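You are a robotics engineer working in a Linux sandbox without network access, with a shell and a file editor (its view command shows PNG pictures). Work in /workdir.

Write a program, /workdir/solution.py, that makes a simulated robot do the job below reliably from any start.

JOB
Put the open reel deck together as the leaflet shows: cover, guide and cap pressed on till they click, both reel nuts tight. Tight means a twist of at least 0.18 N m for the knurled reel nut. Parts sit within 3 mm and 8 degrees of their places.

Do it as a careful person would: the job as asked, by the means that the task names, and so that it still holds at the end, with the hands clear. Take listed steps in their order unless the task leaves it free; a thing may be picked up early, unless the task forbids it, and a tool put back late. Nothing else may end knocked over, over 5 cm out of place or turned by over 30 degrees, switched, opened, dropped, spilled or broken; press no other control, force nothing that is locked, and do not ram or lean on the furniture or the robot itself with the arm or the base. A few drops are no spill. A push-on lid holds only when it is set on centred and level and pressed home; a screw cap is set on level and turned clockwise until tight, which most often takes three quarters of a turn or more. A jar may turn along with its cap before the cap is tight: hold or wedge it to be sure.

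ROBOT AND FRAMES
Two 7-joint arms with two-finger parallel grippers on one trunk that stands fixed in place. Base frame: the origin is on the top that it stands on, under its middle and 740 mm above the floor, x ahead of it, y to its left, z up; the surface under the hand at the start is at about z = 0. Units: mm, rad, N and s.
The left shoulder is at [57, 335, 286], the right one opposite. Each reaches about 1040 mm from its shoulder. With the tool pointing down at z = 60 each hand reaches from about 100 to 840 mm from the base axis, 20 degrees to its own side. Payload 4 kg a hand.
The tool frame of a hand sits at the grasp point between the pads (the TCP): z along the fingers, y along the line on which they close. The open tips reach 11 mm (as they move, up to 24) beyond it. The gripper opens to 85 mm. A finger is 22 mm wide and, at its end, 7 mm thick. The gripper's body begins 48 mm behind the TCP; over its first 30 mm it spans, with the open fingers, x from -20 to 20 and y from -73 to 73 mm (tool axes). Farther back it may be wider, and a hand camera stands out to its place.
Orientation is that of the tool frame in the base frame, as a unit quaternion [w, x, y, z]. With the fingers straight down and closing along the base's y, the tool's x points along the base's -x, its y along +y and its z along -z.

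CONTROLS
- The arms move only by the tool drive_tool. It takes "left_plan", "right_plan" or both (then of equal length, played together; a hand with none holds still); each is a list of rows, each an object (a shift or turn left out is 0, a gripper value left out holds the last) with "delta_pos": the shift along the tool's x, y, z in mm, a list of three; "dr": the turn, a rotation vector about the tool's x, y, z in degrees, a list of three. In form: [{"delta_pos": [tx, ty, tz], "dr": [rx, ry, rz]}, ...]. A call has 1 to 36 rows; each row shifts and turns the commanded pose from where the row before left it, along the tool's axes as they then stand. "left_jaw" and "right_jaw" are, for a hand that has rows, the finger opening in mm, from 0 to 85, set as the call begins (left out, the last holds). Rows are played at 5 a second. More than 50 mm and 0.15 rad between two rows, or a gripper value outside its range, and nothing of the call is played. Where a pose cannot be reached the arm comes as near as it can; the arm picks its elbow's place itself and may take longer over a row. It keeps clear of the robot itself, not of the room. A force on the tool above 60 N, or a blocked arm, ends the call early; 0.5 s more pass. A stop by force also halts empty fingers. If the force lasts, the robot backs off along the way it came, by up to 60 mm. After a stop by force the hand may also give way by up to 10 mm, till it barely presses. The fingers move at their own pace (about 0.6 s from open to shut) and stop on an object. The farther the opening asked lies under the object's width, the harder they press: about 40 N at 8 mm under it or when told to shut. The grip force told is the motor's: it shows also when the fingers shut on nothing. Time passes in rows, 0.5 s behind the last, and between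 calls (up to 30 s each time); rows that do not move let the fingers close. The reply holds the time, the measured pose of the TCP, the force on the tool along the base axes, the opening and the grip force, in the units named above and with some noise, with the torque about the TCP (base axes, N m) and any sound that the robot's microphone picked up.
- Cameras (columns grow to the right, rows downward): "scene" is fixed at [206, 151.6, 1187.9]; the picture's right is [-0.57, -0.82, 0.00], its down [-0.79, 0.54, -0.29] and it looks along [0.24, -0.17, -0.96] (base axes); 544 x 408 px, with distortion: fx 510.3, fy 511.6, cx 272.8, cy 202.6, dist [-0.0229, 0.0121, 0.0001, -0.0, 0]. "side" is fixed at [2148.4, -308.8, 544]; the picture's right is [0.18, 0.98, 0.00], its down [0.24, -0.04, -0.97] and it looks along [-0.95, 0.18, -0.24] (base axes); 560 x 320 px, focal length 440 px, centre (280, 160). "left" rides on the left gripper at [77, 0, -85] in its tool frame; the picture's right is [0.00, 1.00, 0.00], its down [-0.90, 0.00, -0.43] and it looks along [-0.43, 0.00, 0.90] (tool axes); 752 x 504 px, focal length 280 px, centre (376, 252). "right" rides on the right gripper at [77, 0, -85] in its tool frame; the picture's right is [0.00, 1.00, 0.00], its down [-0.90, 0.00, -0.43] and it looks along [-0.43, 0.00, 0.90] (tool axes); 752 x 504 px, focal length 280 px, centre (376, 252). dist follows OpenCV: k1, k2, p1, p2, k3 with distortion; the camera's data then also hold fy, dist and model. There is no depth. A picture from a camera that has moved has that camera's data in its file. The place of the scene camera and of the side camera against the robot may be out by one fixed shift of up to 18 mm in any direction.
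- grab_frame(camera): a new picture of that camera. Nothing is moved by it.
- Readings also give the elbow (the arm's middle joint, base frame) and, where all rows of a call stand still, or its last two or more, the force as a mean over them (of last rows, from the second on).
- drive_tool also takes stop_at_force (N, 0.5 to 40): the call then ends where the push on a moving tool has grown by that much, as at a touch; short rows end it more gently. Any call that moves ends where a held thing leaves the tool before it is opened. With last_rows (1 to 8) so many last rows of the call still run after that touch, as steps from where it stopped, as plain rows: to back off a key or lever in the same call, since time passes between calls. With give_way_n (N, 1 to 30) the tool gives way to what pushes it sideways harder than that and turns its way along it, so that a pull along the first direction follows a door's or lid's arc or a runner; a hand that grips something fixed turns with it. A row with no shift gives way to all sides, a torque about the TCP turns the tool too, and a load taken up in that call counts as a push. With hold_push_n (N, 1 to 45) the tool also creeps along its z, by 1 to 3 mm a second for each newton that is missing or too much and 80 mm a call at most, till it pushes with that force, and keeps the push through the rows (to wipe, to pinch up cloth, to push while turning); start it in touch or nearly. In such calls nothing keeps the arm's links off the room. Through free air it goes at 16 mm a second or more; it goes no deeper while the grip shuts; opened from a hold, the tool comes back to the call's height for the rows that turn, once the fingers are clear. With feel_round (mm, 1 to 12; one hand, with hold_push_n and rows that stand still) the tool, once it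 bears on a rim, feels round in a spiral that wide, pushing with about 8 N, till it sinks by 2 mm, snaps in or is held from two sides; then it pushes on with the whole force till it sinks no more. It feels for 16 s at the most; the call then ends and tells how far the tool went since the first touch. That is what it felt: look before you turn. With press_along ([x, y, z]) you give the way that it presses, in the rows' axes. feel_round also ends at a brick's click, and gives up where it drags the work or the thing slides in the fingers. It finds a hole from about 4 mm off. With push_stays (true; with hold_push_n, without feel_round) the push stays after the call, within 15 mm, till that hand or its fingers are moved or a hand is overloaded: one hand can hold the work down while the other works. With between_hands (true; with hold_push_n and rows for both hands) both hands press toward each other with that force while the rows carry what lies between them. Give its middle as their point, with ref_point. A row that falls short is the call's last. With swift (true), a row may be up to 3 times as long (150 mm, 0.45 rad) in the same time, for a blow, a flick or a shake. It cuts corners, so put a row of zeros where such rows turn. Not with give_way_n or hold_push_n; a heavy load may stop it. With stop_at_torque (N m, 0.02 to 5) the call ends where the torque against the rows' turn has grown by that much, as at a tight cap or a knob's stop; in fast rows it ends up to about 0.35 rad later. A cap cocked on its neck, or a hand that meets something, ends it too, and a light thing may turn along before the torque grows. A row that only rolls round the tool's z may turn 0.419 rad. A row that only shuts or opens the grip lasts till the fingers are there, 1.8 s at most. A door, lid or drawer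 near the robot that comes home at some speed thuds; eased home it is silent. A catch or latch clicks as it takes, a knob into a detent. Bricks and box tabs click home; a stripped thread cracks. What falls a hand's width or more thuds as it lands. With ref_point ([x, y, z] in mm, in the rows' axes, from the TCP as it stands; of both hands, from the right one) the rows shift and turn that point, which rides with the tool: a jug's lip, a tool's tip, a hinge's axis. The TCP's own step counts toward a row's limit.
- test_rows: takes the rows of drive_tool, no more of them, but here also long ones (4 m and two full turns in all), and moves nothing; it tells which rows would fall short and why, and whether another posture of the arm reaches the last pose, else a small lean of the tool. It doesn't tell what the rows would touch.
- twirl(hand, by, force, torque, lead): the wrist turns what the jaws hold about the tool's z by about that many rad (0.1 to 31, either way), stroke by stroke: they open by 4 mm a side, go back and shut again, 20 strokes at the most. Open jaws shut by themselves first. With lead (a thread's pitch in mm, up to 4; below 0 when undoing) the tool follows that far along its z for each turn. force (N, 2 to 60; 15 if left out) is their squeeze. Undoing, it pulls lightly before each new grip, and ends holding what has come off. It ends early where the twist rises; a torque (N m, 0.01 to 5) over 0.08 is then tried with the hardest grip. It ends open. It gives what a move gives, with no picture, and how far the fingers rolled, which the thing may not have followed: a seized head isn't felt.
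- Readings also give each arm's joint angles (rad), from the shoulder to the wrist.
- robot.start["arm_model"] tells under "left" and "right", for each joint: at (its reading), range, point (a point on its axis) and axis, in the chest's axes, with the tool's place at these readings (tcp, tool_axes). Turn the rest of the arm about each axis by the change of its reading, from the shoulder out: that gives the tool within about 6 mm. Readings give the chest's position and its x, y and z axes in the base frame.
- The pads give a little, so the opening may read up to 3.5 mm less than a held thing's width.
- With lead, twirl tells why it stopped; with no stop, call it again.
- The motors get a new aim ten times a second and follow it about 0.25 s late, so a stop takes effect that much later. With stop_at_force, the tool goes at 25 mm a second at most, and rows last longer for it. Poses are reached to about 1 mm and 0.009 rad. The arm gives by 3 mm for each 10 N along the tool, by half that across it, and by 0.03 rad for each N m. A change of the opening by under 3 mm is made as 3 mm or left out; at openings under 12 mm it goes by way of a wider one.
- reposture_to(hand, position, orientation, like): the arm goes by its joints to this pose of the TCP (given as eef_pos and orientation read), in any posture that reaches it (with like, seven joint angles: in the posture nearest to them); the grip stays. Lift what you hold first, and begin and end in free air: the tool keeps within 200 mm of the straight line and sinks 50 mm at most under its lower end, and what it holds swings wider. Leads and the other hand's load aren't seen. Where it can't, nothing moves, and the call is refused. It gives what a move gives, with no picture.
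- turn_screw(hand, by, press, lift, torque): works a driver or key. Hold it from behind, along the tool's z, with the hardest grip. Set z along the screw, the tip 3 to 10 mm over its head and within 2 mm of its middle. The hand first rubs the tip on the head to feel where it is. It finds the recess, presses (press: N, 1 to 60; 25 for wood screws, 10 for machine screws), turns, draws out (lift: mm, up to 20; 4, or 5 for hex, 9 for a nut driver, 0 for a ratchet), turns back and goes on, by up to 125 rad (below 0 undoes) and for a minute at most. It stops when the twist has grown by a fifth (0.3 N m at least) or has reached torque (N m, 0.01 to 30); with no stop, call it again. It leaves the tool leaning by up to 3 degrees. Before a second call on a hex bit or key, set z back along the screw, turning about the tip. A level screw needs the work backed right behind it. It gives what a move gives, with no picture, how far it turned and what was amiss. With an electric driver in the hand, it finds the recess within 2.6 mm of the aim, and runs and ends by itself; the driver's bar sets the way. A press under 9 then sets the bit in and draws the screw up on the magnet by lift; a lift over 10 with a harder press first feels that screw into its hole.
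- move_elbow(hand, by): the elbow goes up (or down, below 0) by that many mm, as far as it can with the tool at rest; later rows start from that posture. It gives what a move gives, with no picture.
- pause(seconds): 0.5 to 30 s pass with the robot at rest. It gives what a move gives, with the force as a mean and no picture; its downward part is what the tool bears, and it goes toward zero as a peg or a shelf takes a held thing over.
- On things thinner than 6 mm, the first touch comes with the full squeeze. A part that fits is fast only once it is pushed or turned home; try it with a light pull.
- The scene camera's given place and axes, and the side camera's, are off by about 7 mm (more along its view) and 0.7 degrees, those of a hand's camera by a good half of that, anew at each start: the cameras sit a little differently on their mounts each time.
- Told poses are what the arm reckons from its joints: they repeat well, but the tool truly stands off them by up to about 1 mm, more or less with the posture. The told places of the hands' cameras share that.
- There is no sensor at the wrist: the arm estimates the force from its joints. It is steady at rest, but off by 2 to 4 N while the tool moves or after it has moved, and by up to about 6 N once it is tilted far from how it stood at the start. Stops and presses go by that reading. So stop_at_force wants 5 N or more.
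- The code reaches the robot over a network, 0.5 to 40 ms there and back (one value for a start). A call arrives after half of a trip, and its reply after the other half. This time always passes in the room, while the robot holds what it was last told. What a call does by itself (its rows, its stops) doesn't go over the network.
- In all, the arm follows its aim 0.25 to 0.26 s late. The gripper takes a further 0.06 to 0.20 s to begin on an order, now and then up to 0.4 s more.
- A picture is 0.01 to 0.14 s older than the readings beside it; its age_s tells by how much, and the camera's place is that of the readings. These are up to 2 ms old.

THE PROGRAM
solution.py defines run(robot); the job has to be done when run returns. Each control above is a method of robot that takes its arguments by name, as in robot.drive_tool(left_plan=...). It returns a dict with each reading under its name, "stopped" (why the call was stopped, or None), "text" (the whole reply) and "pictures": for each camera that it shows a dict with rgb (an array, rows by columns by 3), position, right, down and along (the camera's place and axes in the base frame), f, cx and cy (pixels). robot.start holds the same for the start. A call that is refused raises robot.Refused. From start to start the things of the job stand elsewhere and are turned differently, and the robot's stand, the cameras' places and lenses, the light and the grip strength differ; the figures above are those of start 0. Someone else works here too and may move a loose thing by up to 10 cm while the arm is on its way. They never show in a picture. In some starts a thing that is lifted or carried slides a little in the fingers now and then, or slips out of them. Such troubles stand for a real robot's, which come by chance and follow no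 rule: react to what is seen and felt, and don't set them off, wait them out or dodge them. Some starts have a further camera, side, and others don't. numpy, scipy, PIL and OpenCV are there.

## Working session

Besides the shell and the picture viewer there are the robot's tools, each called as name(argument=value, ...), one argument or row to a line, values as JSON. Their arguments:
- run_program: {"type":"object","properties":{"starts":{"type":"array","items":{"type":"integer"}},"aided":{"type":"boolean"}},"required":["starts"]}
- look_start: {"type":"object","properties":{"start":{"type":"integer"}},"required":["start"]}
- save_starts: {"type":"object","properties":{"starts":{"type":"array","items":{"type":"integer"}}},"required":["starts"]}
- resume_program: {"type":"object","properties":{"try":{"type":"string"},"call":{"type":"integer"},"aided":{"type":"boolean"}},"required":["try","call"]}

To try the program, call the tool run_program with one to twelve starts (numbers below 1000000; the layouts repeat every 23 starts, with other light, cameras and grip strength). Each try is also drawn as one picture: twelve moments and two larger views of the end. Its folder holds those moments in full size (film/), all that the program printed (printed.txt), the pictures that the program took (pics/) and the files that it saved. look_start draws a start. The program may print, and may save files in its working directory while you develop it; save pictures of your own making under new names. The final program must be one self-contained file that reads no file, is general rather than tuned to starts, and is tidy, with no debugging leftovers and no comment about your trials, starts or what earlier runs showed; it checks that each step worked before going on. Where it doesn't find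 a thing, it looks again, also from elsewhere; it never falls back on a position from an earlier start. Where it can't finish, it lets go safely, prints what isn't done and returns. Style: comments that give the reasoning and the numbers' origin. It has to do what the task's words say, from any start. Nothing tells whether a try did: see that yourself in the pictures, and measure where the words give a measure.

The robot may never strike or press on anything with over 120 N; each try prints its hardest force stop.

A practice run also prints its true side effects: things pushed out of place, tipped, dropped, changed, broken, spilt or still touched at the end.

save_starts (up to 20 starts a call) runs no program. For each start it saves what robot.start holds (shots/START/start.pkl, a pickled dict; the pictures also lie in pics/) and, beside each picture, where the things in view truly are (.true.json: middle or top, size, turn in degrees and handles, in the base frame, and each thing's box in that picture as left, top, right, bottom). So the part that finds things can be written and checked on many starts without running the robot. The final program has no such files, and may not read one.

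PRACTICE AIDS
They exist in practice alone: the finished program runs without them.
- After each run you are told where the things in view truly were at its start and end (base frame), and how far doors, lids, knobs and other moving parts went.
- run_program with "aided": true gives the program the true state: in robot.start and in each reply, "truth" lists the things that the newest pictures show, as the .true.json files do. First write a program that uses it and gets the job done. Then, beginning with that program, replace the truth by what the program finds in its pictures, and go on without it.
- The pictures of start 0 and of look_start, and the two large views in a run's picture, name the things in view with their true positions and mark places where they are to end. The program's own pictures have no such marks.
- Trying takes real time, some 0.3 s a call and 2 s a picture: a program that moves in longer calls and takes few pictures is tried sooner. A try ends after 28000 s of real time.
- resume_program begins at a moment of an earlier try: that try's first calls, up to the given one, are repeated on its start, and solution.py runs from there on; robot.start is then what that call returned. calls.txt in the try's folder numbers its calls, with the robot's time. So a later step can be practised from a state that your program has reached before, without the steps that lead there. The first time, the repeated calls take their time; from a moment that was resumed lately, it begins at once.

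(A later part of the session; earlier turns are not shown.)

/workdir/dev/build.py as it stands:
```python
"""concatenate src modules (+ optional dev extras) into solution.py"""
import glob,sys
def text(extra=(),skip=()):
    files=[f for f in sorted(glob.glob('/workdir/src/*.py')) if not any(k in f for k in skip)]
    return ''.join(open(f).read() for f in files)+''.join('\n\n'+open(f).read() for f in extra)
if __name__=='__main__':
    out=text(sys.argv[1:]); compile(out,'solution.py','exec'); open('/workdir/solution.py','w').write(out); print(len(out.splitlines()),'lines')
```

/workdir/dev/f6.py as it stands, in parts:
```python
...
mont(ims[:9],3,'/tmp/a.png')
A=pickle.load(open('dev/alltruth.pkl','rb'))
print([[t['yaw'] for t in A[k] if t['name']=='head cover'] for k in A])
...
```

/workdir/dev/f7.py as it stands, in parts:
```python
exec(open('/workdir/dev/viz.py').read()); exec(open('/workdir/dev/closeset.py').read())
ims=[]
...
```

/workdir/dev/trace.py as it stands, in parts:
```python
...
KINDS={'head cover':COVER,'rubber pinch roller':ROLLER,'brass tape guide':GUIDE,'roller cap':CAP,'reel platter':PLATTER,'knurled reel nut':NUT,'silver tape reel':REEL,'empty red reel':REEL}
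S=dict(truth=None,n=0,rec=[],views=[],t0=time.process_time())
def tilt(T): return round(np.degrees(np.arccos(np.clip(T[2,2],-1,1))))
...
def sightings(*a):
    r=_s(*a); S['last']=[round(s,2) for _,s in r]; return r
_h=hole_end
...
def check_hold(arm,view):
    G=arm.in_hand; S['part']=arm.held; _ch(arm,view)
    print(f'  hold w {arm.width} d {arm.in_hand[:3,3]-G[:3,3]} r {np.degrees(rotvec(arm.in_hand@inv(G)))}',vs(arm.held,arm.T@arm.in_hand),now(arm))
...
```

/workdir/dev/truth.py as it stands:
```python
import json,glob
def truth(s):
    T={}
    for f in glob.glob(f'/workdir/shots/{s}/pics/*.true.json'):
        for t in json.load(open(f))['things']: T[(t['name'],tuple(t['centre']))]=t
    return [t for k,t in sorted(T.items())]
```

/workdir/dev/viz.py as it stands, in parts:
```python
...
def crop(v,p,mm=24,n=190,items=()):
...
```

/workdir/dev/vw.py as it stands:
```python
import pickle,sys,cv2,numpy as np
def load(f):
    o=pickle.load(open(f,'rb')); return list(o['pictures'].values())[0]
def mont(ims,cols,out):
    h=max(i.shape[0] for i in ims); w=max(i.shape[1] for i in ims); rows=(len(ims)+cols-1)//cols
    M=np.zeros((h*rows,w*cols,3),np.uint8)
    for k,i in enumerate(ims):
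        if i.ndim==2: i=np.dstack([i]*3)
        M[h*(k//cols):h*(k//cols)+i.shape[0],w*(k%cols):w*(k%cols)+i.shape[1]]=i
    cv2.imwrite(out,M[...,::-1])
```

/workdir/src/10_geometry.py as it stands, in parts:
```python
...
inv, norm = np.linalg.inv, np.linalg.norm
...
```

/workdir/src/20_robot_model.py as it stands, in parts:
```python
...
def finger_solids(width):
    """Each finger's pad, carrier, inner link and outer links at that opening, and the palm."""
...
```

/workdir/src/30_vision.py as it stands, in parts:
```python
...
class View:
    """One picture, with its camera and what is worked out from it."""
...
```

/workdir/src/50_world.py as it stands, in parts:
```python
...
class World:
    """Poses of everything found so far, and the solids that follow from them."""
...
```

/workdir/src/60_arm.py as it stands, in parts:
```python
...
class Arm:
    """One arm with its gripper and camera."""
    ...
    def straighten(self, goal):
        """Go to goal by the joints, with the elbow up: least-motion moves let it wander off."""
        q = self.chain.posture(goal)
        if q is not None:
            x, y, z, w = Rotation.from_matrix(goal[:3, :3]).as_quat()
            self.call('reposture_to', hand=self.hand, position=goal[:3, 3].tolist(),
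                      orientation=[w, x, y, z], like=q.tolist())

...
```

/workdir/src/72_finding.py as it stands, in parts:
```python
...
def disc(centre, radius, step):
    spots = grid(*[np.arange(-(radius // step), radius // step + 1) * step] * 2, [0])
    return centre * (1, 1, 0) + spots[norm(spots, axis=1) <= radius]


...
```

run_program(
  starts=[3,20],
  aided=true,
)

```text
start 3: the program crashed; ended at 181 s after 53 calls; force stops 0; side effects: none; picture: runs/014_start3/film.png
truly, at the start (base frame, mm): open reel deck middle [487.0, 19.0, 53.0], turned 47.0 degrees; reel platter middle [309.0, -377.0, 16.0], turned 117.0 degrees; silver tape reel middle [246.0, -168.0, 50.0], turned 21.0 degrees; reel platter middle [638.0, 183.0, 16.0], turned 31.0 degrees; empty red reel middle [647.0, 283.0, 50.0], turned 64.0 degrees; rubber pinch roller middle [590.0, 347.0, 13.0], turned 9.0 degrees; knurled reel nut middle [425.0, -233.0, 18.0], turned 41.0 degrees; knurled reel nut middle [779.0, 372.0, 9.0], turned 45.0 degrees; roller cap middle [279.0, -93.0, 16.0], turned -13.0 degrees; brass tape guide middle [375.0, -213.0, 18.0], turned -171.0 degrees; head cover middle [883.0, 243.0, 12.0], turned -50.0 degrees; reel deck leaflet middle [227.0, 255.0, 133.0], turned 45.0 degrees; reel board middle [296.0, -225.0, 27.0], turned 41.0 degrees; roller board middle [699.0, 229.0, 27.0], turned 44.0 degrees
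truly, at the end (base frame, mm): open reel deck middle [487.0, 19.0, 53.0], turned 47.0 degrees; reel platter middle [309.0, -377.0, 16.0], turned 117.0 degrees; silver tape reel middle [246.0, -168.0, 50.0], turned 21.0 degrees; reel platter middle [638.0, 183.0, 16.0], turned 31.0 degrees; empty red reel middle [647.0, 283.0, 50.0], turned 64.0 degrees; rubber pinch roller middle [590.0, 347.0, 13.0], turned 9.0 degrees; knurled reel nut middle [425.0, -233.0, 18.0], turned 41.0 degrees; knurled reel nut middle [779.0, 372.0, 9.0], turned 45.0 degrees; roller cap middle [279.0, -93.0, 16.0], turned -13.0 degrees; brass tape guide middle [375.0, -213.0, 18.0], turned -171.0 degrees; head cover middle [883.0, 243.0, 12.0], turned -50.0 degrees; roller board middle [699.0, 229.0, 27.0], turned 44.0 degrees; blue synth plug middle [697.0, 442.0, 7.0], turned 45.0 degrees; blue synth plug middle [715.0, 460.0, 7.0], turned 45.0 degrees; green synth plug middle [729.0, 475.0, 7.0], turned 45.0 degrees; green synth plug middle [747.0, 493.0, 7.0], turned 45.0 degrees
survey [] t90 #20 cpu 63
cpu 65 pics 22
Traceback (most recent call last):
  File "solution.py", line 1829, in run
    try: _run(robot)
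         ~~~~^^^^^^^
  File "solution.py", line 1748, in run
    advance(world, part)
    ~~~~~~~^^^^^^^^^^^^^
  File "solution.py", line 1707, in advance
    plan = best_plan(world, part)
  File "solution.py", line 1681, in best_plan
    plan = measured_plan(first, part, goals)
  File "solution.py", line 1672, in measured_plan
    if part.seen_by is not arm and not inspect(arm, part, part.T):
                                       ~~~~~~~^^^^^^^^^^^^^^^^^^^
  File "solution.py", line 1786, in g
    after(r,*a,**k); return r
    ~~~~~^^^^^^^^^^
  File "solution.py", line 1801, in <lambda>
    wrap('inspect',lambda r,arm,part,T:print(f"  inspect {arm.hand[0]} {part.name} {r} {S['last']} n{S['n']-S['rec'][-1]['views'][0]}",*([f"shift {gap(T,part.T)[0]:.1f} tilt {tilt(part.T)}",f"hole {S['hole']}"*(part.kind in(CAP,GUIDE))] if r else []),vs(part,part.T if r else T),now(arm)),True)
                                                                                                                                                                                                      ~^^^^^^^^
KeyError: 'hole'

start 20: the program crashed; ended at 173 s after 53 calls; force stops 0; side effects: none; picture: runs/014_start20/film.png
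truly, at the start (base frame, mm): open reel deck middle [476.0, -10.0, 53.0], turned 139.0 degrees; reel platter middle [580.0, -227.0, 16.0], turned 17.0 degrees; silver tape reel middle [666.0, -269.0, 50.0], turned 119.0 degrees; reel platter middle [133.0, 125.0, 14.0], turned -50.0 degrees; empty red reel middle [223.0, 158.0, 50.0], turned 155.0 degrees; rubber pinch roller middle [359.0, 225.0, 16.0], turned -26.0 degrees; knurled reel nut middle [741.0, -139.0, 18.0], turned 72.0 degrees; knurled reel nut middle [225.0, 334.0, 9.0], turned 158.0 degrees; roller cap middle [800.0, -103.0, 16.0], turned -79.0 degrees; brass tape guide middle [619.0, -150.0, 12.0], turned 58.0 degrees; head cover middle [398.0, 315.0, 20.0], turned 20.0 degrees; reel deck leaflet middle [230.0, -262.0, 133.0], turned 134.0 degrees; roller board middle [276.0, 211.0, 27.0], turned 135.0 degrees; reel board middle [715.0, -213.0, 27.0], turned 139.0 degrees; red synth plug middle [697.0, -442.0, 7.0], turned 135.0 degrees; red synth plug middle [714.0, -460.0, 7.0], turned 135.0 degrees
truly, at the end (base frame, mm): open reel deck middle [476.0, -10.0, 53.0], turned 139.0 degrees; reel platter middle [580.0, -227.0, 16.0], turned 17.0 degrees; silver tape reel middle [666.0, -269.0, 50.0], turned 119.0 degrees; reel platter middle [133.0, 125.0, 14.0], turned -50.0 degrees; empty red reel middle [223.0, 158.0, 50.0], turned 155.0 degrees; rubber pinch roller middle [359.0, 225.0, 16.0], turned -26.0 degrees; knurled reel nut middle [741.0, -139.0, 18.0], turned 72.0 degrees; knurled reel nut middle [225.0, 334.0, 9.0], turned 158.0 degrees; roller cap middle [800.0, -103.0, 16.0], turned -79.0 degrees; brass tape guide middle [619.0, -150.0, 12.0], turned 58.0 degrees; head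 cover middle [398.0, 315.0, 20.0], turned 20.0 degrees; roller board middle [276.0, 211.0, 27.0], turned 135.0 degrees; blue synth plug middle [53.0, 202.0, 7.0], turned 135.0 degrees; blue synth plug middle [35.0, 220.0, 7.0], turned 135.0 degrees; green synth plug middle [20.0, 234.0, 7.0], turned 135.0 degrees; green synth plug middle [2.0, 252.0, 7.0], turned 135.0 degrees
survey [] t83 #20 cpu 63
cpu 66 pics 22
Traceback (most recent call last):
  File "solution.py", line 1829, in run
    try: _run(robot)
         ~~~~^^^^^^^
  File "solution.py", line 1748, in run
    advance(world, part)
    ~~~~~~~^^^^^^^^^^^^^
  File "solution.py", line 1707, in advance
    plan = best_plan(world, part)
  File "solution.py", line 1681, in best_plan
    plan = measured_plan(first, part, goals)
  File "solution.py", line 1672, in measured_plan
    if part.seen_by is not arm and not inspect(arm, part, part.T):
                                       ~~~~~~~^^^^^^^^^^^^^^^^^^^
  File "solution.py", line 1786, in g
    after(r,*a,**k); return r
    ~~~~~^^^^^^^^^^
  File "solution.py", line 1801, in <lambda>
    wrap('inspect',lambda r,arm,part,T:print(f"  inspect {arm.hand[0]} {part.name} {r} {S['last']} n{S['n']-S['rec'][-1]['views'][0]}",*([f"shift {gap(T,part.T)[0]:.1f} tilt {tilt(part.T)}",f"hole {S['hole']}"*(part.kind in(CAP,GUIDE))] if r else []),vs(part,part.T if r else T),now(arm)),True)
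                                                                                                                                                                                                      ~^^^^^^^^
KeyError: 'hole'
```

```bash
cd /workdir; sed -i "s/S=dict(truth=None,/S=dict(hole=0,truth=None,/" dev/trace.py; python3 dev/build.py dev/trace.py; ls runs/014_start3/pics | tail -8
```

```text
1831 lines
062_left.json
062_left.png
065_left.json
065_left.png
068_left.json
068_left.png
070_left.json
070_left.png
```

run_program(
  starts=[3,20],
  aided=true,
)

```text
start 3: the program ran to its end; ended at 1548 s after 623 calls; force stops 0; side effects: none; picture: runs/015_start3/film.png
truly, at the start (base frame, mm): open reel deck middle [487.0, 19.0, 53.0], turned 47.0 degrees; reel platter middle [309.0, -377.0, 16.0], turned 117.0 degrees; silver tape reel middle [246.0, -168.0, 50.0], turned 21.0 degrees; reel platter middle [638.0, 183.0, 16.0], turned 31.0 degrees; empty red reel middle [647.0, 283.0, 50.0], turned 64.0 degrees; rubber pinch roller middle [590.0, 347.0, 13.0], turned 9.0 degrees; knurled reel nut middle [425.0, -233.0, 18.0], turned 41.0 degrees; knurled reel nut middle [779.0, 372.0, 9.0], turned 45.0 degrees; roller cap middle [279.0, -93.0, 16.0], turned -13.0 degrees; brass tape guide middle [375.0, -213.0, 18.0], turned -171.0 degrees; head cover middle [883.0, 243.0, 12.0], turned -50.0 degrees; reel deck leaflet middle [227.0, 255.0, 133.0], turned 45.0 degrees; reel board middle [296.0, -225.0, 27.0], turned 41.0 degrees; roller board middle [699.0, 229.0, 27.0], turned 44.0 degrees
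truly, at the end (base frame, mm): open reel deck middle [487.0, 19.0, 53.0], turned 47.0 degrees; reel platter middle [309.0, -377.0, 16.0], turned 117.0 degrees; silver tape reel middle [246.0, -168.0, 50.0], turned 21.0 degrees; reel platter middle [414.0, 6.0, 92.0], turned 94.0 degrees; empty red reel middle [647.0, 283.0, 50.0], turned 64.0 degrees; rubber pinch roller middle [588.0, 30.0, 77.0], turned 152.0 degrees; knurled reel nut middle [425.0, -233.0, 18.0], turned 41.0 degrees; knurled reel nut middle [779.0, 372.0, 9.0], turned 45.0 degrees; roller cap middle [588.0, 31.0, 91.0], turned 55.0 degrees; brass tape guide middle [471.0, -82.0, 79.0], turned -170.0 degrees; head cover middle [527.0, -19.0, 80.0], turned 47.0 degrees; blue synth lead middle [624.0, 533.0, 2.0]; reel deck leaflet middle [227.0, 255.0, 133.0], turned 45.0 degrees; green synth lead middle [656.0, 566.0, 2.0]
oat64(0.26)] n2 true-est [ 96.4 -27.   65.5] tilt 53 t763 #85
  inspect r supply platter False [np.float64(0.37)] n4 true-est [ 2.   0.4 15.9] tilt 53 t802 #93
  inspect r supply platter False [np.float64(0.26)] n2 true-est [ 59.8 163.4  57.2] tilt 53 t821 #97
  inspect r supply platter False [np.float64(0.39)] n2 true-est [-244.5  -68.2   -2.8] tilt 53 t931 #115
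  inspect r supply platter False [] n2 true-est [-244.  -100.    63.7] tilt 53 t942 #117
  inspect r supply platter False [np.float64(0.35)] n2 true-est [-200.6 -110.6   -2.8] tilt 53 t953 #119
  inspect r supply platter False [np.float64(0.13)] n2 true-est [-232.    21.   -10.7] tilt 0 t1030 #129
  inspect l supply platter False [np.float64(0.27)] n2 true-est [ 341.9 -454.7   66.7] tilt 53 t1085 #137
  inspect l supply platter False [np.float64(0.33)] n2 true-est [ 375.1 -422.4   64.6] tilt 53 t1101 #139
  inspect l supply platter False [np.float64(0.36)] n2 true-est [ 322.2 -472.5   66.9] tilt 53 t1114 #141
  inspect r supply platter False [np.float64(0.29)] n2 true-est [-230.1  120.1  -10.2] tilt 0 t1196 #155
  inspect l supply platter False [np.float64(0.24)] n2 true-est [ 236.1 -560.8   65.6] tilt 53 t1242 #163
  inspect l supply platter False [np.float64(0.22)] n2 true-est [ 178.6 -617.6   65.8] tilt 53 t1250 #165
  inspect r supply platter False [np.float64(0.24)] n2 true-est [179.3 212.9 -11.1] tilt 0 t1307 #177
  inspect r supply platter False [np.float64(0.32)] n2 true-est [170.9 239.4  -9.5] tilt 0 t1315 #179
  inspect l supply platter False [np.float64(0.24)] n2 true-est [  57.7 -739.3   65.6] tilt 53 t1408 #195
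  inspect l supply platter False [np.float64(0.21)] n2 true-est [ 167.9 -778.7   66.4] tilt 53 t1425 #199
  inspect l supply platter False [np.float64(0.21)] n3 true-est [-335.9 -617.3   65.8] tilt 53 t1466 #206
  inspect l supply platter False [np.float64(0.23)] n3 true-est [-311.9 -632.4   66.6] tilt 53 t1481 #209
  inspect l supply platter False [np.float64(0.23)] n3 true-est [-291.1 -659.8   66.6] tilt 53 t1496 #212
  inspect l supply platter False [np.float64(0.24)] n2 true-est [-381.4 -597.5   66.1] tilt 53 t1514 #216
  inspect l supply platter False [np.float64(0.21)] n3 true-est [-353.2 -605.4   65.8] tilt 53 t1528 #219
  inspect l supply platter False [np.float64(0.22)] n3 true-est [-347.3 -631.7   67.1] tilt 53 t1544 #222
the supply platter is nowhere to be seen
Not done: supply platter, take-up platter, silver reel, red reel, supply nut, take-up nut
cpu 182 pics 222

start 20: the program ran to its end; ended at 1590 s after 566 calls; force stops 0; side effects: none; picture: runs/015_start20/film.png
truly, at the start (base frame, mm): open reel deck middle [476.0, -10.0, 53.0], turned 139.0 degrees; reel platter middle [580.0, -227.0, 16.0], turned 17.0 degrees; silver tape reel middle [666.0, -269.0, 50.0], turned 119.0 degrees; reel platter middle [133.0, 125.0, 14.0], turned -50.0 degrees; empty red reel middle [223.0, 158.0, 50.0], turned 155.0 degrees; rubber pinch roller middle [359.0, 225.0, 16.0], turned -26.0 degrees; knurled reel nut middle [741.0, -139.0, 18.0], turned 72.0 degrees; knurled reel nut middle [225.0, 334.0, 9.0], turned 158.0 degrees; roller cap middle [800.0, -103.0, 16.0], turned -79.0 degrees; brass tape guide middle [619.0, -150.0, 12.0], turned 58.0 degrees; head cover middle [398.0, 315.0, 20.0], turned 20.0 degrees; reel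 deck leaflet middle [230.0, -262.0, 133.0], turned 134.0 degrees; roller board middle [276.0, 211.0, 27.0], turned 135.0 degrees; reel board middle [715.0, -213.0, 27.0], turned 139.0 degrees; red synth plug middle [697.0, -442.0, 7.0], turned 135.0 degrees; red synth plug middle [714.0, -460.0, 7.0], turned 135.0 degrees
truly, at the end (base frame, mm): open reel deck middle [476.0, -10.0, 53.0], turned 139.0 degrees; reel platter middle [580.0, -227.0, 16.0], turned 17.0 degrees; silver tape reel middle [666.0, -269.0, 50.0], turned 119.0 degrees; reel platter middle [133.0, 125.0, 14.0], turned -50.0 degrees; empty red reel middle [223.0, 158.0, 50.0], turned 155.0 degrees; rubber pinch roller middle [462.0, 91.0, 77.0], turned -5.0 degrees; knurled reel nut middle [741.0, -139.0, 18.0], turned 72.0 degrees; knurled reel nut middle [225.0, 334.0, 9.0], turned 158.0 degrees; roller cap middle [800.0, -103.0, 16.0], turned -79.0 degrees; brass tape guide middle [578.0, -22.0, 79.0], turned -56.0 degrees; head cover middle [513.0, 32.0, 80.0], turned 139.0 degrees; left monitor speaker middle [226.0, -806.0, 180.0], turned -135.0 degrees; reel deck leaflet middle [230.0, -262.0, 133.0], turned 134.0 degrees; red synth lead middle [624.0, -534.0, 2.0]; yellow synth lead middle [656.0, -566.0, 2.0]
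s at the roller cap; trying again
  inspect l roller cap True [np.float64(0.84)] n2 shift 12.8 tilt 90 hole -0.6 true-est [ 751.5 -546.9    6.1] tilt 0 t1275 #173
roller cap: left lying pitch 135 w 19/35 cost 24
roller cap: right None
roller cap: left lying pitch 135 w 19/35 cost 24
  last look False [0. 0. 0.] true-est [ 751.5 -546.9    6.1] tilt 0 t1290 #174
  inspect l roller cap True [np.float64(0.89)] n2 shift 6.1 tilt 90 hole -0.6 true-est [ 755.5 -551.5    6. ] tilt 0 t1302 #176
the roller cap has been moved; trying again
roller cap: left upright pitch 45 w 19/35 cost 19
roller cap: right None
roller cap: left upright pitch 45 w 19/35 cost 19
  last look False [0. 0. 0.] true-est [ 755.5 -551.5    6. ] tilt 0 t1325 #177
  inspect l roller cap True [np.float64(0.85)] n2 shift 7.9 tilt 90 hole -0.6 true-est [ 757.8 -543.9    6.3] tilt 0 t1337 #179
the roller cap has been moved; trying again
roller cap: left None
roller cap: right None
no hand gets at the roller cap; trying again
  inspect l roller cap True [np.float64(0.91)] n2 shift 6.1 tilt 90 hole -0.6 true-est [ 762.5 -547.6    6.2] tilt 0 t1362 #181
roller cap: left upright pitch 45 w 19/35 cost 20
roller cap: right None
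roller cap: left upright pitch 45 w 19/35 cost 20
  last look False [0. 0. 0.] true-est [ 762.5 -547.6    6.2] tilt 0 t1383 #182
  inspect l roller cap False [np.float64(0.38)] n4 true-est [ 762.5 -547.6    6.2] tilt 0 t1415 #186
the roller cap has been moved; trying again
  inspect l roller cap True [np.float64(0.87)] n4 shift 2.7 tilt 90 hole -1.3 true-est [ 779.7 -456.1    7.5] tilt 0 t1472 #192
roller cap: left None
roller cap: right None
no hand gets at the roller cap; trying again
  inspect l roller cap True [np.float64(0.93)] n2 shift 2.0 tilt 90 hole -0.9 true-est [ 780.7 -454.8    6.4] tilt 0 t1504 #194
roller cap: left None
roller cap: right None
no hand gets at the roller cap; trying again
  inspect l roller cap True [np.float64(0.89)] n2 shift 1.0 tilt 90 hole -1.4 true-est [ 781.5 -454.6    5.8] tilt 0 t1538 #196
roller cap: left None
roller cap: right None
no hand gets at the roller cap; trying again
  inspect l roller cap True [np.float64(0.94)] n2 shift 0.4 tilt 90 hole -1.3 true-est [ 781.3 -454.8    6.1] tilt 0 t1573 #198
roller cap: left None
roller cap: right None
no hand gets at the roller cap; trying again
the roller cap could not be fitted
Not done: roller cap, supply platter, take-up platter, silver reel, red reel, supply nut, take-up nut
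cpu 202 pics 198
```

```bash
cd /workdir; sed -i "s/S\['last'\]=\[round(s,2) for/S['last']=[round(float(s),2) for/" dev/trace.py; for s in 3 20; do echo == $s; sed 's/np.float64//g' runs/015_start$s/printed.txt | head -64 | cut -c1-170; done
```

```text
== 3
survey [] t89 #20 cpu 66
  inspect l head cover True [(1.15)] n2 shift 0.3 tilt 0  true-est [-0.1 -0.2 -0.1] tilt 0 t180 #22
head cover: left upright pitch 45 w 35/51 cost 11
   ['heard: thud'] t203 #23
the head cover left the fingers; trying again
  inspect l head cover True [(1.13)] n2 shift 0.6 tilt 15  true-est [ 0.3 -0.   0.7] tilt 16 t230 #27
head cover: left seat pitch 15 w 71/85 cost 2
  hold w 72.4 d [-0.2 -0.1  0. ] r [ 0.4 -0.  -0.2] true-est [ 0.1  0.1 -0.7] tilt 4 t258 #29
  deck n 132 share 0.92 d [ 0.1 -0.5]
  lower seat [-0.4 -0.8  3.3] F [ 2.  -1.8 -0.7] touch
  feel 10 [ 0.7 -1.2  2.6] F [-6.3 -4.3  5.8]  
  push 20 [ 0.7 -1.3  2.3] F [-10.   -1.   19.9]  
  push 30 [ 0.2 -2.6 -1.9] F [-14.   -0.6  28.6] SNAP 
   ['heard: pop'] t291 #29
  inspect l head cover True [(0.83)] n2 shift 5.6 tilt 0  true-est [ 0.  -0.1  1.4] tilt 6 t298 #31
head cover: left seat pitch 0 w 35/51 cost 2
  hold w 35.2 d [-1.4 -0.3  1. ] r [-0.1  5.   0.6] true-est [-0.1 -0.8  0.6] tilt 6 t322 #33
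  deck n 66 share 0.94 d [ 0.3 -0.1]
  hold w 35.2 d [ 0.2  0.2 -0.4] r [-0.1  0.4 -0.1] true-est [ 0.6 -0.3  0. ] tilt 1 t324 #34
  deck n 69 share 0.90 d [ 0.3 -0. ]
  lower seat [ 0.1 -0.8  1.2] F [-1.2  0.5  5.1] 
  push 20 [ 0.2 -0.4  0.1] F [-6.2  5.5 17.8] SNAP 
  inspect l head cover True [(1.14)] n2 shift 0.6 tilt 0  true-est [0.4 0.3 0.5] tilt 0 t348 #36
  inspect l pinch roller True [(0.9)] n2 shift 0.8 tilt 36  true-est [-0.2 -0.3  0.1] tilt 38 t357 #38
pinch roller: left seat pitch 0 w 26/42 cost 3
the pinch roller left the fingers; trying again
  inspect l pinch roller True [(1.05)] n2 shift 0.7 tilt 0  true-est [-0.1  0.1  0.5] tilt 0 t397 #43
pinch roller: left seat pitch 0 w 26/42 cost 3
  hold w 25.2 d [-0.  -0.2 -1.2] r [-0.1  0.2 -0. ] true-est [-0.1 -0.1 -0. ] tilt 0 t423 #45
  deck n 82 share 0.96 d [-0.1 -0.1]
  lower seat [-0.2  0.1  0.5] F [-1.5  1.8  3.9] 
  inspect l pinch roller True [(0.9)] n2 shift 0.5 tilt 0  true-est [ 0.5 -0.6  0.4] tilt 0 t441 #47
  inspect r tape guide True [(0.93)] n2 shift 0.6 tilt 0 hole -1.3 true-est [-0.2  1.  -0.2] tilt 0 t456 #49
tape guide: right seat pitch 0 w 24/40 cost 1
  hold w 23.6 d [-1.4  0.6  1.5] r [0.1 0.1 0. ] true-est [0.7 1.3 0.8] tilt 1 t477 #51
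  deck n 113 share 0.96 d [ 0.5 -0.4]
  lower seat [-0.4  0.4 10.9] F [-1.9  0.2 -1. ] touch
  feel 10 [-1.1 -0.3  0.4] F [-4.3 11.   8.1]  
  push 20 [-1.  -0.2 -0.5] F [-6.8  9.2 17.3] SNAP 
  inspect r tape guide True [(1.16)] n2 shift 0.3 tilt 0 hole 1.2 true-est [0.6 0.9 0.2] tilt 0 t514 #53
  inspect r roller cap True [(0.92)] n2 shift 0.8 tilt 0 hole -2.0 true-est [ 0.1  0.6 -0. ] tilt 0 t524 #55
roller cap: right seat pitch 0 w 19/35 cost 4
  hold w 18.8 d [0.1 0.1 1.5] r [ 0.  -0.1  0. ] true-est [ 1.  -0.9  2. ] tilt 0 t554 #57
  deck n 112 share 0.96 d [-0.5  0.3]
  lower seat [ 0.7 -0.3  5.5] F [ 0.3 -1.1  1.8] touch
  feel 10 [0.4 8.7 3.9] F [-2.  -2.5  7.3]  
the roller cap does not go onto its post; trying again
  hold w 18.8 d [ 0.3 -0.  -0.7] r [ 0. -8. -0.] true-est [ 1.2 -0.6  1.1] tilt 6 t576 #58
  deck n 114 share 0.96 d [-0.3  0.5]
  hold w 18.8 d [-0.1  0.2 -1.8] r [ 0.2 12.4  0. ] true-est [-0.1  0.6 -0.8] tilt 14 t585 #59
  deck n 78 share 0.90 d [0.1 0.4]
  hold w 18.8 d [ 0.9 -0.3  0.4] r [-0.1 -3.7  0. ] true-est [-0.   0.4 -0.2] tilt 2 t592 #60
  deck n 105 share 0.94 d [-0.4  0.2]
  lower seat [ 0.5 -0.1  7.3] F [-3.1  0.2  2.3] touch
  feel 10 [0.1 1.2 0.3] F [-0.6 -0.5  2.7] SNAP it sank and bears again, or is held from two sides
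  inspect r roller cap True [(0.85)] n2 shift 0.3 tilt 0 hole -1.5 true-est [-0.3  1.3  0.7] tilt 0 t613 #62
  inspect l supply platter True [(1.05)] n2 shift 0.8 tilt 0  true-est [ 0.5 -0.5  0.5] tilt 0 t630 #64
supply platter: left seat pitch 0 w 52/68 cost 3
the supply platter left the fingers; trying again
  inspect r supply platter False [(0.29)] n3 true-est [ 68.1 115.7  65.9] tilt 53 t681 #70
  inspect r supply platter False [(0.39)] n2 true-est [ 48.2 138.6  65.7] tilt 53 t690 #72
  inspect r supply platter True [(0.83)] n2 shift 9.1 tilt 66  true-est [94.8 81.7 64.3] tilt 53 t697 #74
supply platter: right upright pitch 60 w 52/68 cost 13
  last look False [0. 0. 0.] true-est [94.8 81.7 64.3] tilt 53 t709 #75
== 20
survey [] t82 #20 cpu 66
  inspect l head cover True [(1.1)] n2 shift 1.8 tilt 12  true-est [-0.8 -0.8 -0.2] tilt 12 t172 #22
head cover: left seat pitch 0 w 71/85 cost 2
  hold w 71.2 d [ 0.9 -0.2  0. ] r [ 0.4  4.6 -0.2] true-est [-0.2 -0.4 -0.4] tilt 5 t198 #24
  deck n 121 share 0.98 d [-0.3  0.1]
  hold w 71.2 d [-1.3  0.1  1.1] r [ 0.5 -0.4  0.2] true-est [ 0.5 -0.2  0.8] tilt 1 t203 #25
  deck n 101 share 0.81 d [-0.1  0.2]
  lower upright [-0.8 -0.2 -0.5] 
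  inspect l head cover True [(1.08)] n2 shift 1.3 tilt 0  true-est [-0.6 -0.5  0.2] tilt 0 t220 #27
head cover: left seat pitch 0 w 35/51 cost 0
  hold w 34.8 d [ 1.3 -0.5 -0.7] r [-0.   0.2 -0.1] true-est [-1.   0.2 -0.3] tilt 0 t245 #29
  deck n 114 share 0.94 d [-0.   0.1]
  lower seat [-0.8  0.1  1.6] F [ 1.5 -0.4  1.7] touch
  push 20 [-1.1  0.1  1.4] F [-2.3  3.2 19.9]  
  push 30 [-0.5  0.1  0.7] F [-7.2  6.4 31.1] SNAP 
  inspect l head cover True [(1.19)] n2 shift 0.2 tilt 0  true-est [-0.2 -0.1 -0.1] tilt 0 t268 #31
  inspect l pinch roller True [(1.05)] n2 shift 0.7 tilt 0  true-est [-0.9 -0.1  0.4] tilt 0 t277 #33
pinch roller: left seat pitch 0 w 26/42 cost 3
  hold w 25.6 d [-0.  -0.4  0.3] r [ 0. -0.  0.] true-est [-0.5 -0.7  0.7] tilt 0 t301 #35
  deck n 94 share 0.97 d [-0.3  0.1]
  lower seat [-0.2 -0.1 -0.3] F [ 1.5 -1.3  1.3] touch
  inspect l pinch roller True [(0.94)] n2 shift 1.1 tilt 0  true-est [-0.1 -0.5 -0.4] tilt 0 t319 #37
  inspect r tape guide True [(1.05)] n4 shift 1.0 tilt 90 hole -0.8 true-est [-0.6  0.4  0.1] tilt 90 t350 #41
tape guide: right lying pitch 90 w 24/40 cost 20
tape guide: left None
tape guide: right lying pitch 90 w 24/40 cost 20
  hold w 23.6 d [-0.1  0.3  0.2] r [-0.  -0.1 -0.1] true-est [-0.2  0.4 -0.1] tilt 90 t385 #43
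  deck n 78 share 0.94 d [ 0.6 -0.1]
  lower lying [-0.7  0.3 -0.1] 
  inspect r tape guide True [(0.97)] n2 shift 1.4 tilt 90 hole 0.6 true-est [-1.   0.5  0.3] tilt 90 t401 #45
tape guide: right upright pitch 60 w 24/40 cost 15
  hold w 23.6 d [-1.8  0.2  1.3] r [ 0.1 -0.2  0.1] true-est [ 0.  -1.1  2.8] tilt 0 t425 #47
  deck n 69 share 0.55 d [ 0.3 -0.2]
  lower upright [-0.5  0.3  0.8] 
  inspect r tape guide True [(1.27)] n2 shift 1.0 tilt 0 hole -1.3 true-est [-0.7  0.3  0.1] tilt 0 t445 #49
tape guide: right seat pitch 0 w 24/40 cost 1
  hold w 23.6 d [0.  0.1 0.3] r [0.1 0.  0. ] true-est [-1.1 -0.5  0.1] tilt 0 t463 #51
  deck n 103 share 0.95 d [-0. -0.]
  lower seat [-0.1 -0.2  2.3] F [ 1.3 -1.9  1. ] touch
  push 20 [ 0.3 -0.1  1.3] F [-5.9 -5.5 19.1] SNAP 
  inspect r tape guide True [(1.24)] n2 shift 0.4 tilt 0 hole -1.3 true-est [-0.9  0.6  0.3] tilt 0 t483 #53
  inspect l roller cap False [(0.36)] n4 true-est [ 378.5 -398.4    4.4] tilt 0 t517 #57
the roller cap is not where it was; trying again
  inspect l roller cap False [(0.57)] n4 true-est [ 456.2 -456.7   -2.6] tilt 0 t561 #63
  inspect l roller cap False [(0.41)] n3 true-est [ 446.1 -446.3   -3.2] tilt 0 t578 #66
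  inspect l roller cap False [(0.55)] n4 true-est [ 448.8 -467.5    7.2] tilt 0 t606 #70
  inspect l roller cap False [(0.31)] n4 true-est [ 420.3 -425.4   -2.5] tilt 0 t650 #76
  inspect l roller cap False [(0.42)] n3 true-est [ 409.8 -553.5    6. ] tilt 0 t674 #79
  inspect l roller cap False [(0.34)] n2 true-est [ 414.8 -541.4    6.6] tilt 0 t682 #81
  inspect l roller cap False [(0.5)] n4 true-est [ 558.5 -424.1    6.6] tilt 0 t722 #87
  inspect l roller cap False [(0.49)] n4 true-est [ 411.7 -415.2   -2.1] tilt 0 t746 #91
  inspect l roller cap False [(0.52)] n4 true-est [ 434.1 -437.1   -2.2] tilt 0 t791 #95
  inspect l roller cap False [(0.62)] n4 true-est [ 319.5 -163.2  -62. ] tilt 0 t843 #101
  inspect l roller cap False [(0.41)] n4 true-est [ 362.9 -320.4    3.6] tilt 0 t881 #105
  inspect l roller cap False [(0.33)] n4 true-est [ 319.8 -409.7    6.2] tilt 0 t909 #109
  inspect l roller cap False [(0.6)] n4 true-est [ 378.9 -293.6    5.6] tilt 0 t941 #115
  inspect l roller cap False [(0.61)] n4 true-est [ 392.1 -256.   -61.5] tilt 0 t972 #119
  inspect l roller cap False [(0.35)] n4 true-est [ 409.6 -286.2    7.7] tilt 0 t1011 #123
  inspect l roller cap False [(0.37)] n4 true-est [ 392.2 -669.4    6.7] tilt 0 t1044 #129
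  inspect l roller cap False [(0.22)] n2 true-est [ 421.5 -623.1    7.2] tilt 0 t1052 #131
  inspect l roller cap False [(0.4)] n4 true-est [ 411.5 -628.6    6. ] tilt 0 t1070 #135
  inspect l roller cap False [(0.18)] n2 true-est [ 229.5 -425.3    5.8] tilt 0 t1088 #139
  inspect l roller cap False [(0.37)] n2 true-est [ 220.9 -421.1    7.2] tilt 0 t1096 #141
  inspect l roller cap False [(0.27)] n2 true-est [ 253.7 -421.9    6.4] tilt 0 t1103 #143
```

```bash
cd /workdir; ls runs/015_start3/pics | wc -l; head -c 600 runs/015_start3/pics/$(ls runs/015_start3/pics | grep left.json | tail -1); echo; cat > dev/replay.py <<'EOF'
exec(open('/workdir/dev/viz.py').read())
class Run:
    def __init__(s,name):
        s.dir=glob.glob(f'/workdir/runs/{name}')[0]; D=pickle.load(open(s.dir+'/trace.pkl','rb')); s.rec,s.views=D['rec'],D['views']
        s.files=[(f,json.load(open(f))) for f in sorted(glob.glob(s.dir+'/pics/*_left.json')+glob.glob(s.dir+'/pics/*_right.json')) if '/000_' not in f]
        s.start=pickle.load(open('/workdir/shots/0/start.pkl','rb')) if 'start' not in D else D['start']
    def world(s,rec):
        st=rec['state']; w=World(); w.deck,w.leaflet,w.boards=st['deck'],st['leaflet'],list(st['boards'])
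        for p,(T,f,l,sh) in zip(w.parts,st['parts']): p.T,p.fitted,p.last_seen,p.shunned=T,f,l,sh
        class R: start=s.start
        w.arms=[Arm(R,h,w) for h in ('right','left')]
        for a,d in zip(w.arms,st['arms']):
            a.lens.mount,a.lens.gains=d['mount'],d['gains']
            for k in ('deck','T','aim','q','width','jaw','in_hand'): setattr(a,k,d[k])
            a.held=part(w,d['held']) if d['held'] else None
        return w
    def view(s,w,i):
        r=s.views[i]; pos=np.array(r['picture']['position'])
        c=[(abs(k-i),f) for k,(f,j) in enumerate(s.files) if norm(np.array(j['position'])-pos)<0.15]
        rgb=cv2.imread(min(c)[1].replace('.json','.png'))[...,::-1]
        v=View({**r['picture'],'rgb':rgb},arm(w,r['hand']).lens,finger_solids(r['width'])); v.truth=r['truth']; return v
    def find(s,fn,n=None):
        return [r for r in s.rec if r['fn']==fn and (n is None or r['views'][1]==n)]
    def case(s,fn,n):
        r=s.find(fn,n)[0]; return s.load(r)
    def load(s,r):
        w=s.world(r); a,b=r['views']; views=[s.view(w,i) for i in range(min(a,b-1),b)]
        return w,[arm(w,x) if isinstance(x,str) and x in('left','right') else part(w,x) if isinstance(x,str) else x for x in r['args']],views
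def part(w,name): return [p for p in w.parts if p.name==name][0]
def arm(w,h): return w.arms[h=='left']
def label(im,t): cv2.putText(im,str(t),(2,12),0,0.42,(255,255,0)); return im
EOF
cat > dev/g1.py <<'EOF'
exec(open('/workdir/dev/replay.py').read())
ims=[]
for name,cases in (('015_start20',[57,63,101,173,194]),('015_start3',[74,93,31])):
    R=Run(name)
    for n in cases:
        w,(a,p,T),views=R.case('inspect',n)
        f=sightings(w,p,disc(T[:3,3],14,2),views,True,1); T,sc=f[0]
        for v in views[:2]:
            mm=max(30,p.kind.body.half[0]*1.8); ims+=[label(crop(v,T[:3,3],mm,170),f'{n} {sc:.2f}'),crop(v,T[:3,3],mm,170,[(p.kind.wire,T,(0,255,0))])]
R=Run('015_start3')
for n in (29,33,51,57,58,59,60,45):
    w,(a,_),views=R.case('check_hold',n); G=a.in_hand; check_hold(a,views[0]); T=a.T@a.in_hand; p=a.held; mm=max(18,p.kind.body.half[0]*1.5)
    ims+=[label(crop(views[0],T[:3,3],mm,170),n),crop(views[0],T[:3,3],mm,170,[(p.kind.wire,a.T@G,(255,0,0)),(p.kind.wire,T,(0,255,0))])]
mont(ims,8,'/tmp/a.png')
EOF
python3 dev/g1.py; sed -n 52,72p runs/015_start3/calls.txt | tr '\n' ';'
```

```text
454
{"position": [697.7, 586.5, 180.0], "right": [0.7934, -0.5717, 0.2088], "down": [-0.5181, -0.8144, -0.2614], "along": [0.3196, 0.0993, -0.9423], "f": 279.9, "cx": 376.0, "cy": 252.0, "age_s": 0.047}
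52 179.7 s drive_tool;53 179.8 s grab_frame;54 182.9 s drive_tool;55 187.5 s drive_tool;56 187.5 s grab_frame;57 188.7 s drive_tool;58 189.4 s drive_tool;59 190.4 s drive_tool;60 191.3 s drive_tool;61 193.4 s drive_tool;62 195.4 s drive_tool;63 197.7 s drive_tool;64 202.6 s drive_tool;65 207.0 s drive_tool;66 207.1 s grab_frame;67 211.7 s drive_tool;68 211.7 s grab_frame;69 223.9 s drive_tool;70 223.9 s grab_frame;71 229.8 s drive_tool;72 229.8 s grab_frame;
```

View /tmp/a.png

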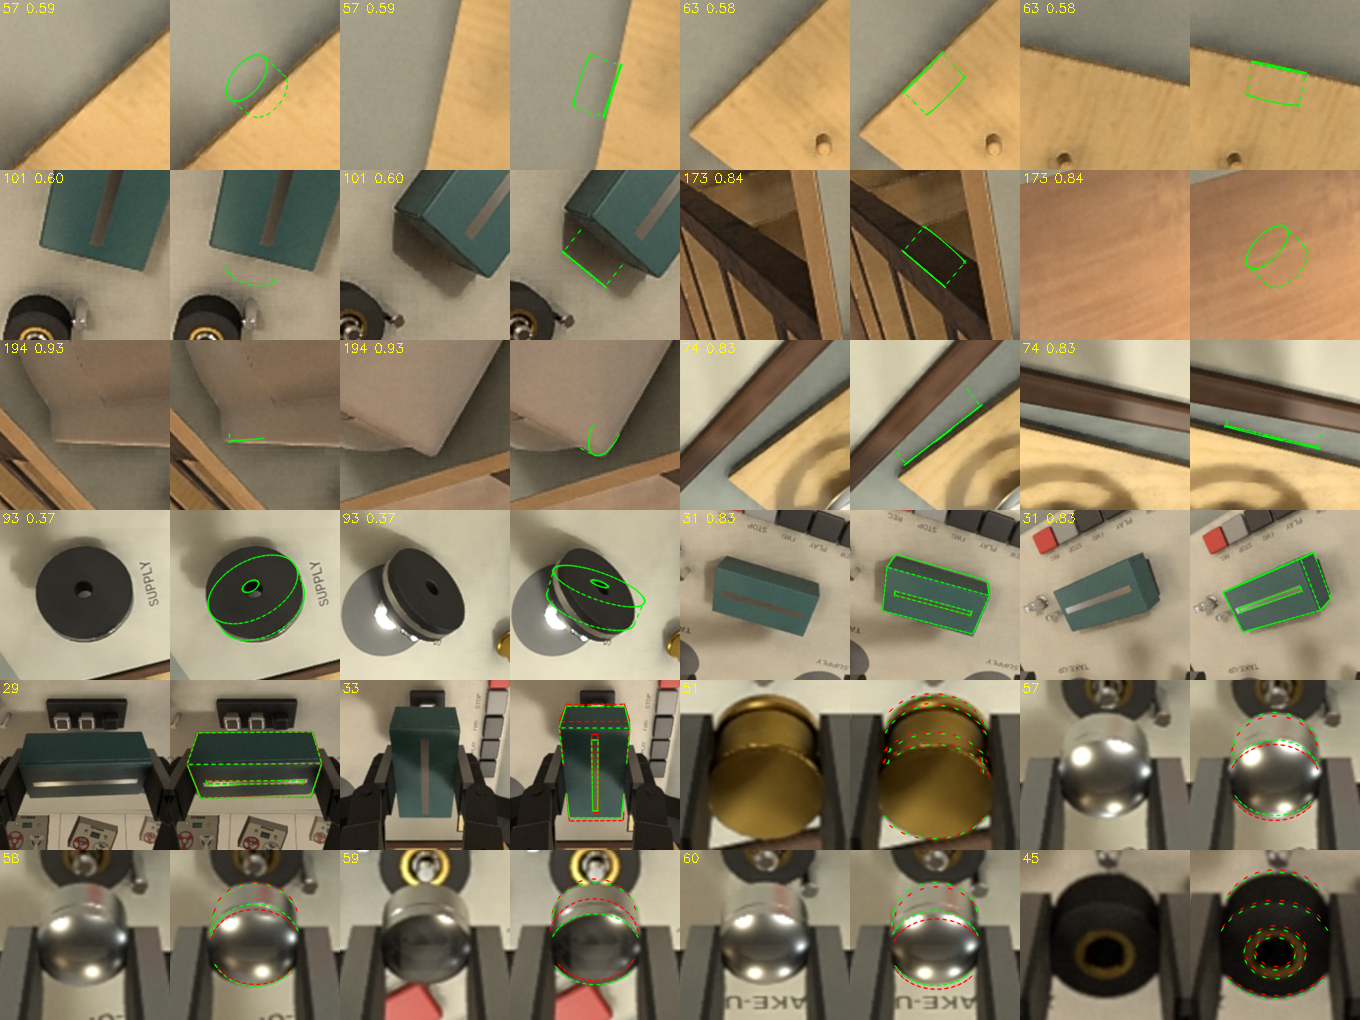

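```bash
cd /workdir; awk '$2>255 && $2<299' runs/015_start3/calls.txt | tr '\n' ';'; echo; ls runs/015_start3/pics | grep left.png | sed -n 12,24p | tr '\n' ' '; cat > dev/g2.py <<'EOF'
exec(open('/workdir/dev/replay.py').read())
R=Run('015_start3')
for r in R.rec[:40]:
    if r['fn'] in('inspect',) and r['views'][1] in (22,27,38,43,64): print(r['fn'],r['args'][1],r['args'][2][:3,3])
r=R.find('check_hold',29)[0]; w,(a,_),v=R.load(r); print(inv(a.deck)@a.T, a.in_hand)
A=pickle.load(open('dev/alltruth.pkl','rb'))
print([ (t['name'],t.get('centre'),t.get('size')) for t in A[3] if t['name'] not in KINDS and 'synth' not in t['name']])
EOF
python3 dev/g2.py
```

```text
84 258.3 s drive_tool;85 258.4 s grab_frame;86 260.3 s drive_tool;87 261.2 s drive_tool;88 262.2 s drive_tool;89 263.1 s drive_tool;90 266.5 s drive_tool;91 283.6 s drive_tool;92 285.8 s drive_tool;93 287.9 s drive_tool;94 289.7 s drive_tool;95 291.0 s drive_tool;96 293.6 s drive_tool;97 294.5 s drive_tool;98 294.5 s grab_frame;99 298.4 s drive_tool;100 298.4 s grab_frame;
071_left.png 075_left.png 086_left.png 089_left.png 092_left.png 094_left.png 099_left.png 109_left.png 123_left.png 125_left.png 129_left.png 137_left.png 139_left.png inspect head cover [883.37 243.07  11.93]
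inspect head cover [702.19  74.73  18.58]
inspect pinch roller [590.66 347.83  13.23]
inspect pinch roller [595.53  50.31  74.92]
inspect supply platter [638.12 183.33  15.93]
[[  0.    -1.    -0.     0.43]
 [ -0.97  -0.     0.26 -55.78]
 [ -0.26   0.    -0.97  65.01]
 [  0.     0.     0.     1.  ]] [[-0.   -0.97 -0.26  0.39]
 [-1.    0.   -0.   -0.  ]
 [ 0.    0.26 -0.97  9.5 ]
 [ 0.    0.    0.    1.  ]]
[('open reel deck', [487.0, 19.0, 53.0], [330.0, 254.0, 106.0]), ('reel board', [296.0, -225.0, 27.0], [190.0, 310.0, 54.0]), ('reel deck leaflet', [227.0, 255.0, 133.0], [420.0, 193.0, 265.0]), ('roller board', [699.0, 229.0, 27.0], [190.0, 310.0, 54.0])]
```

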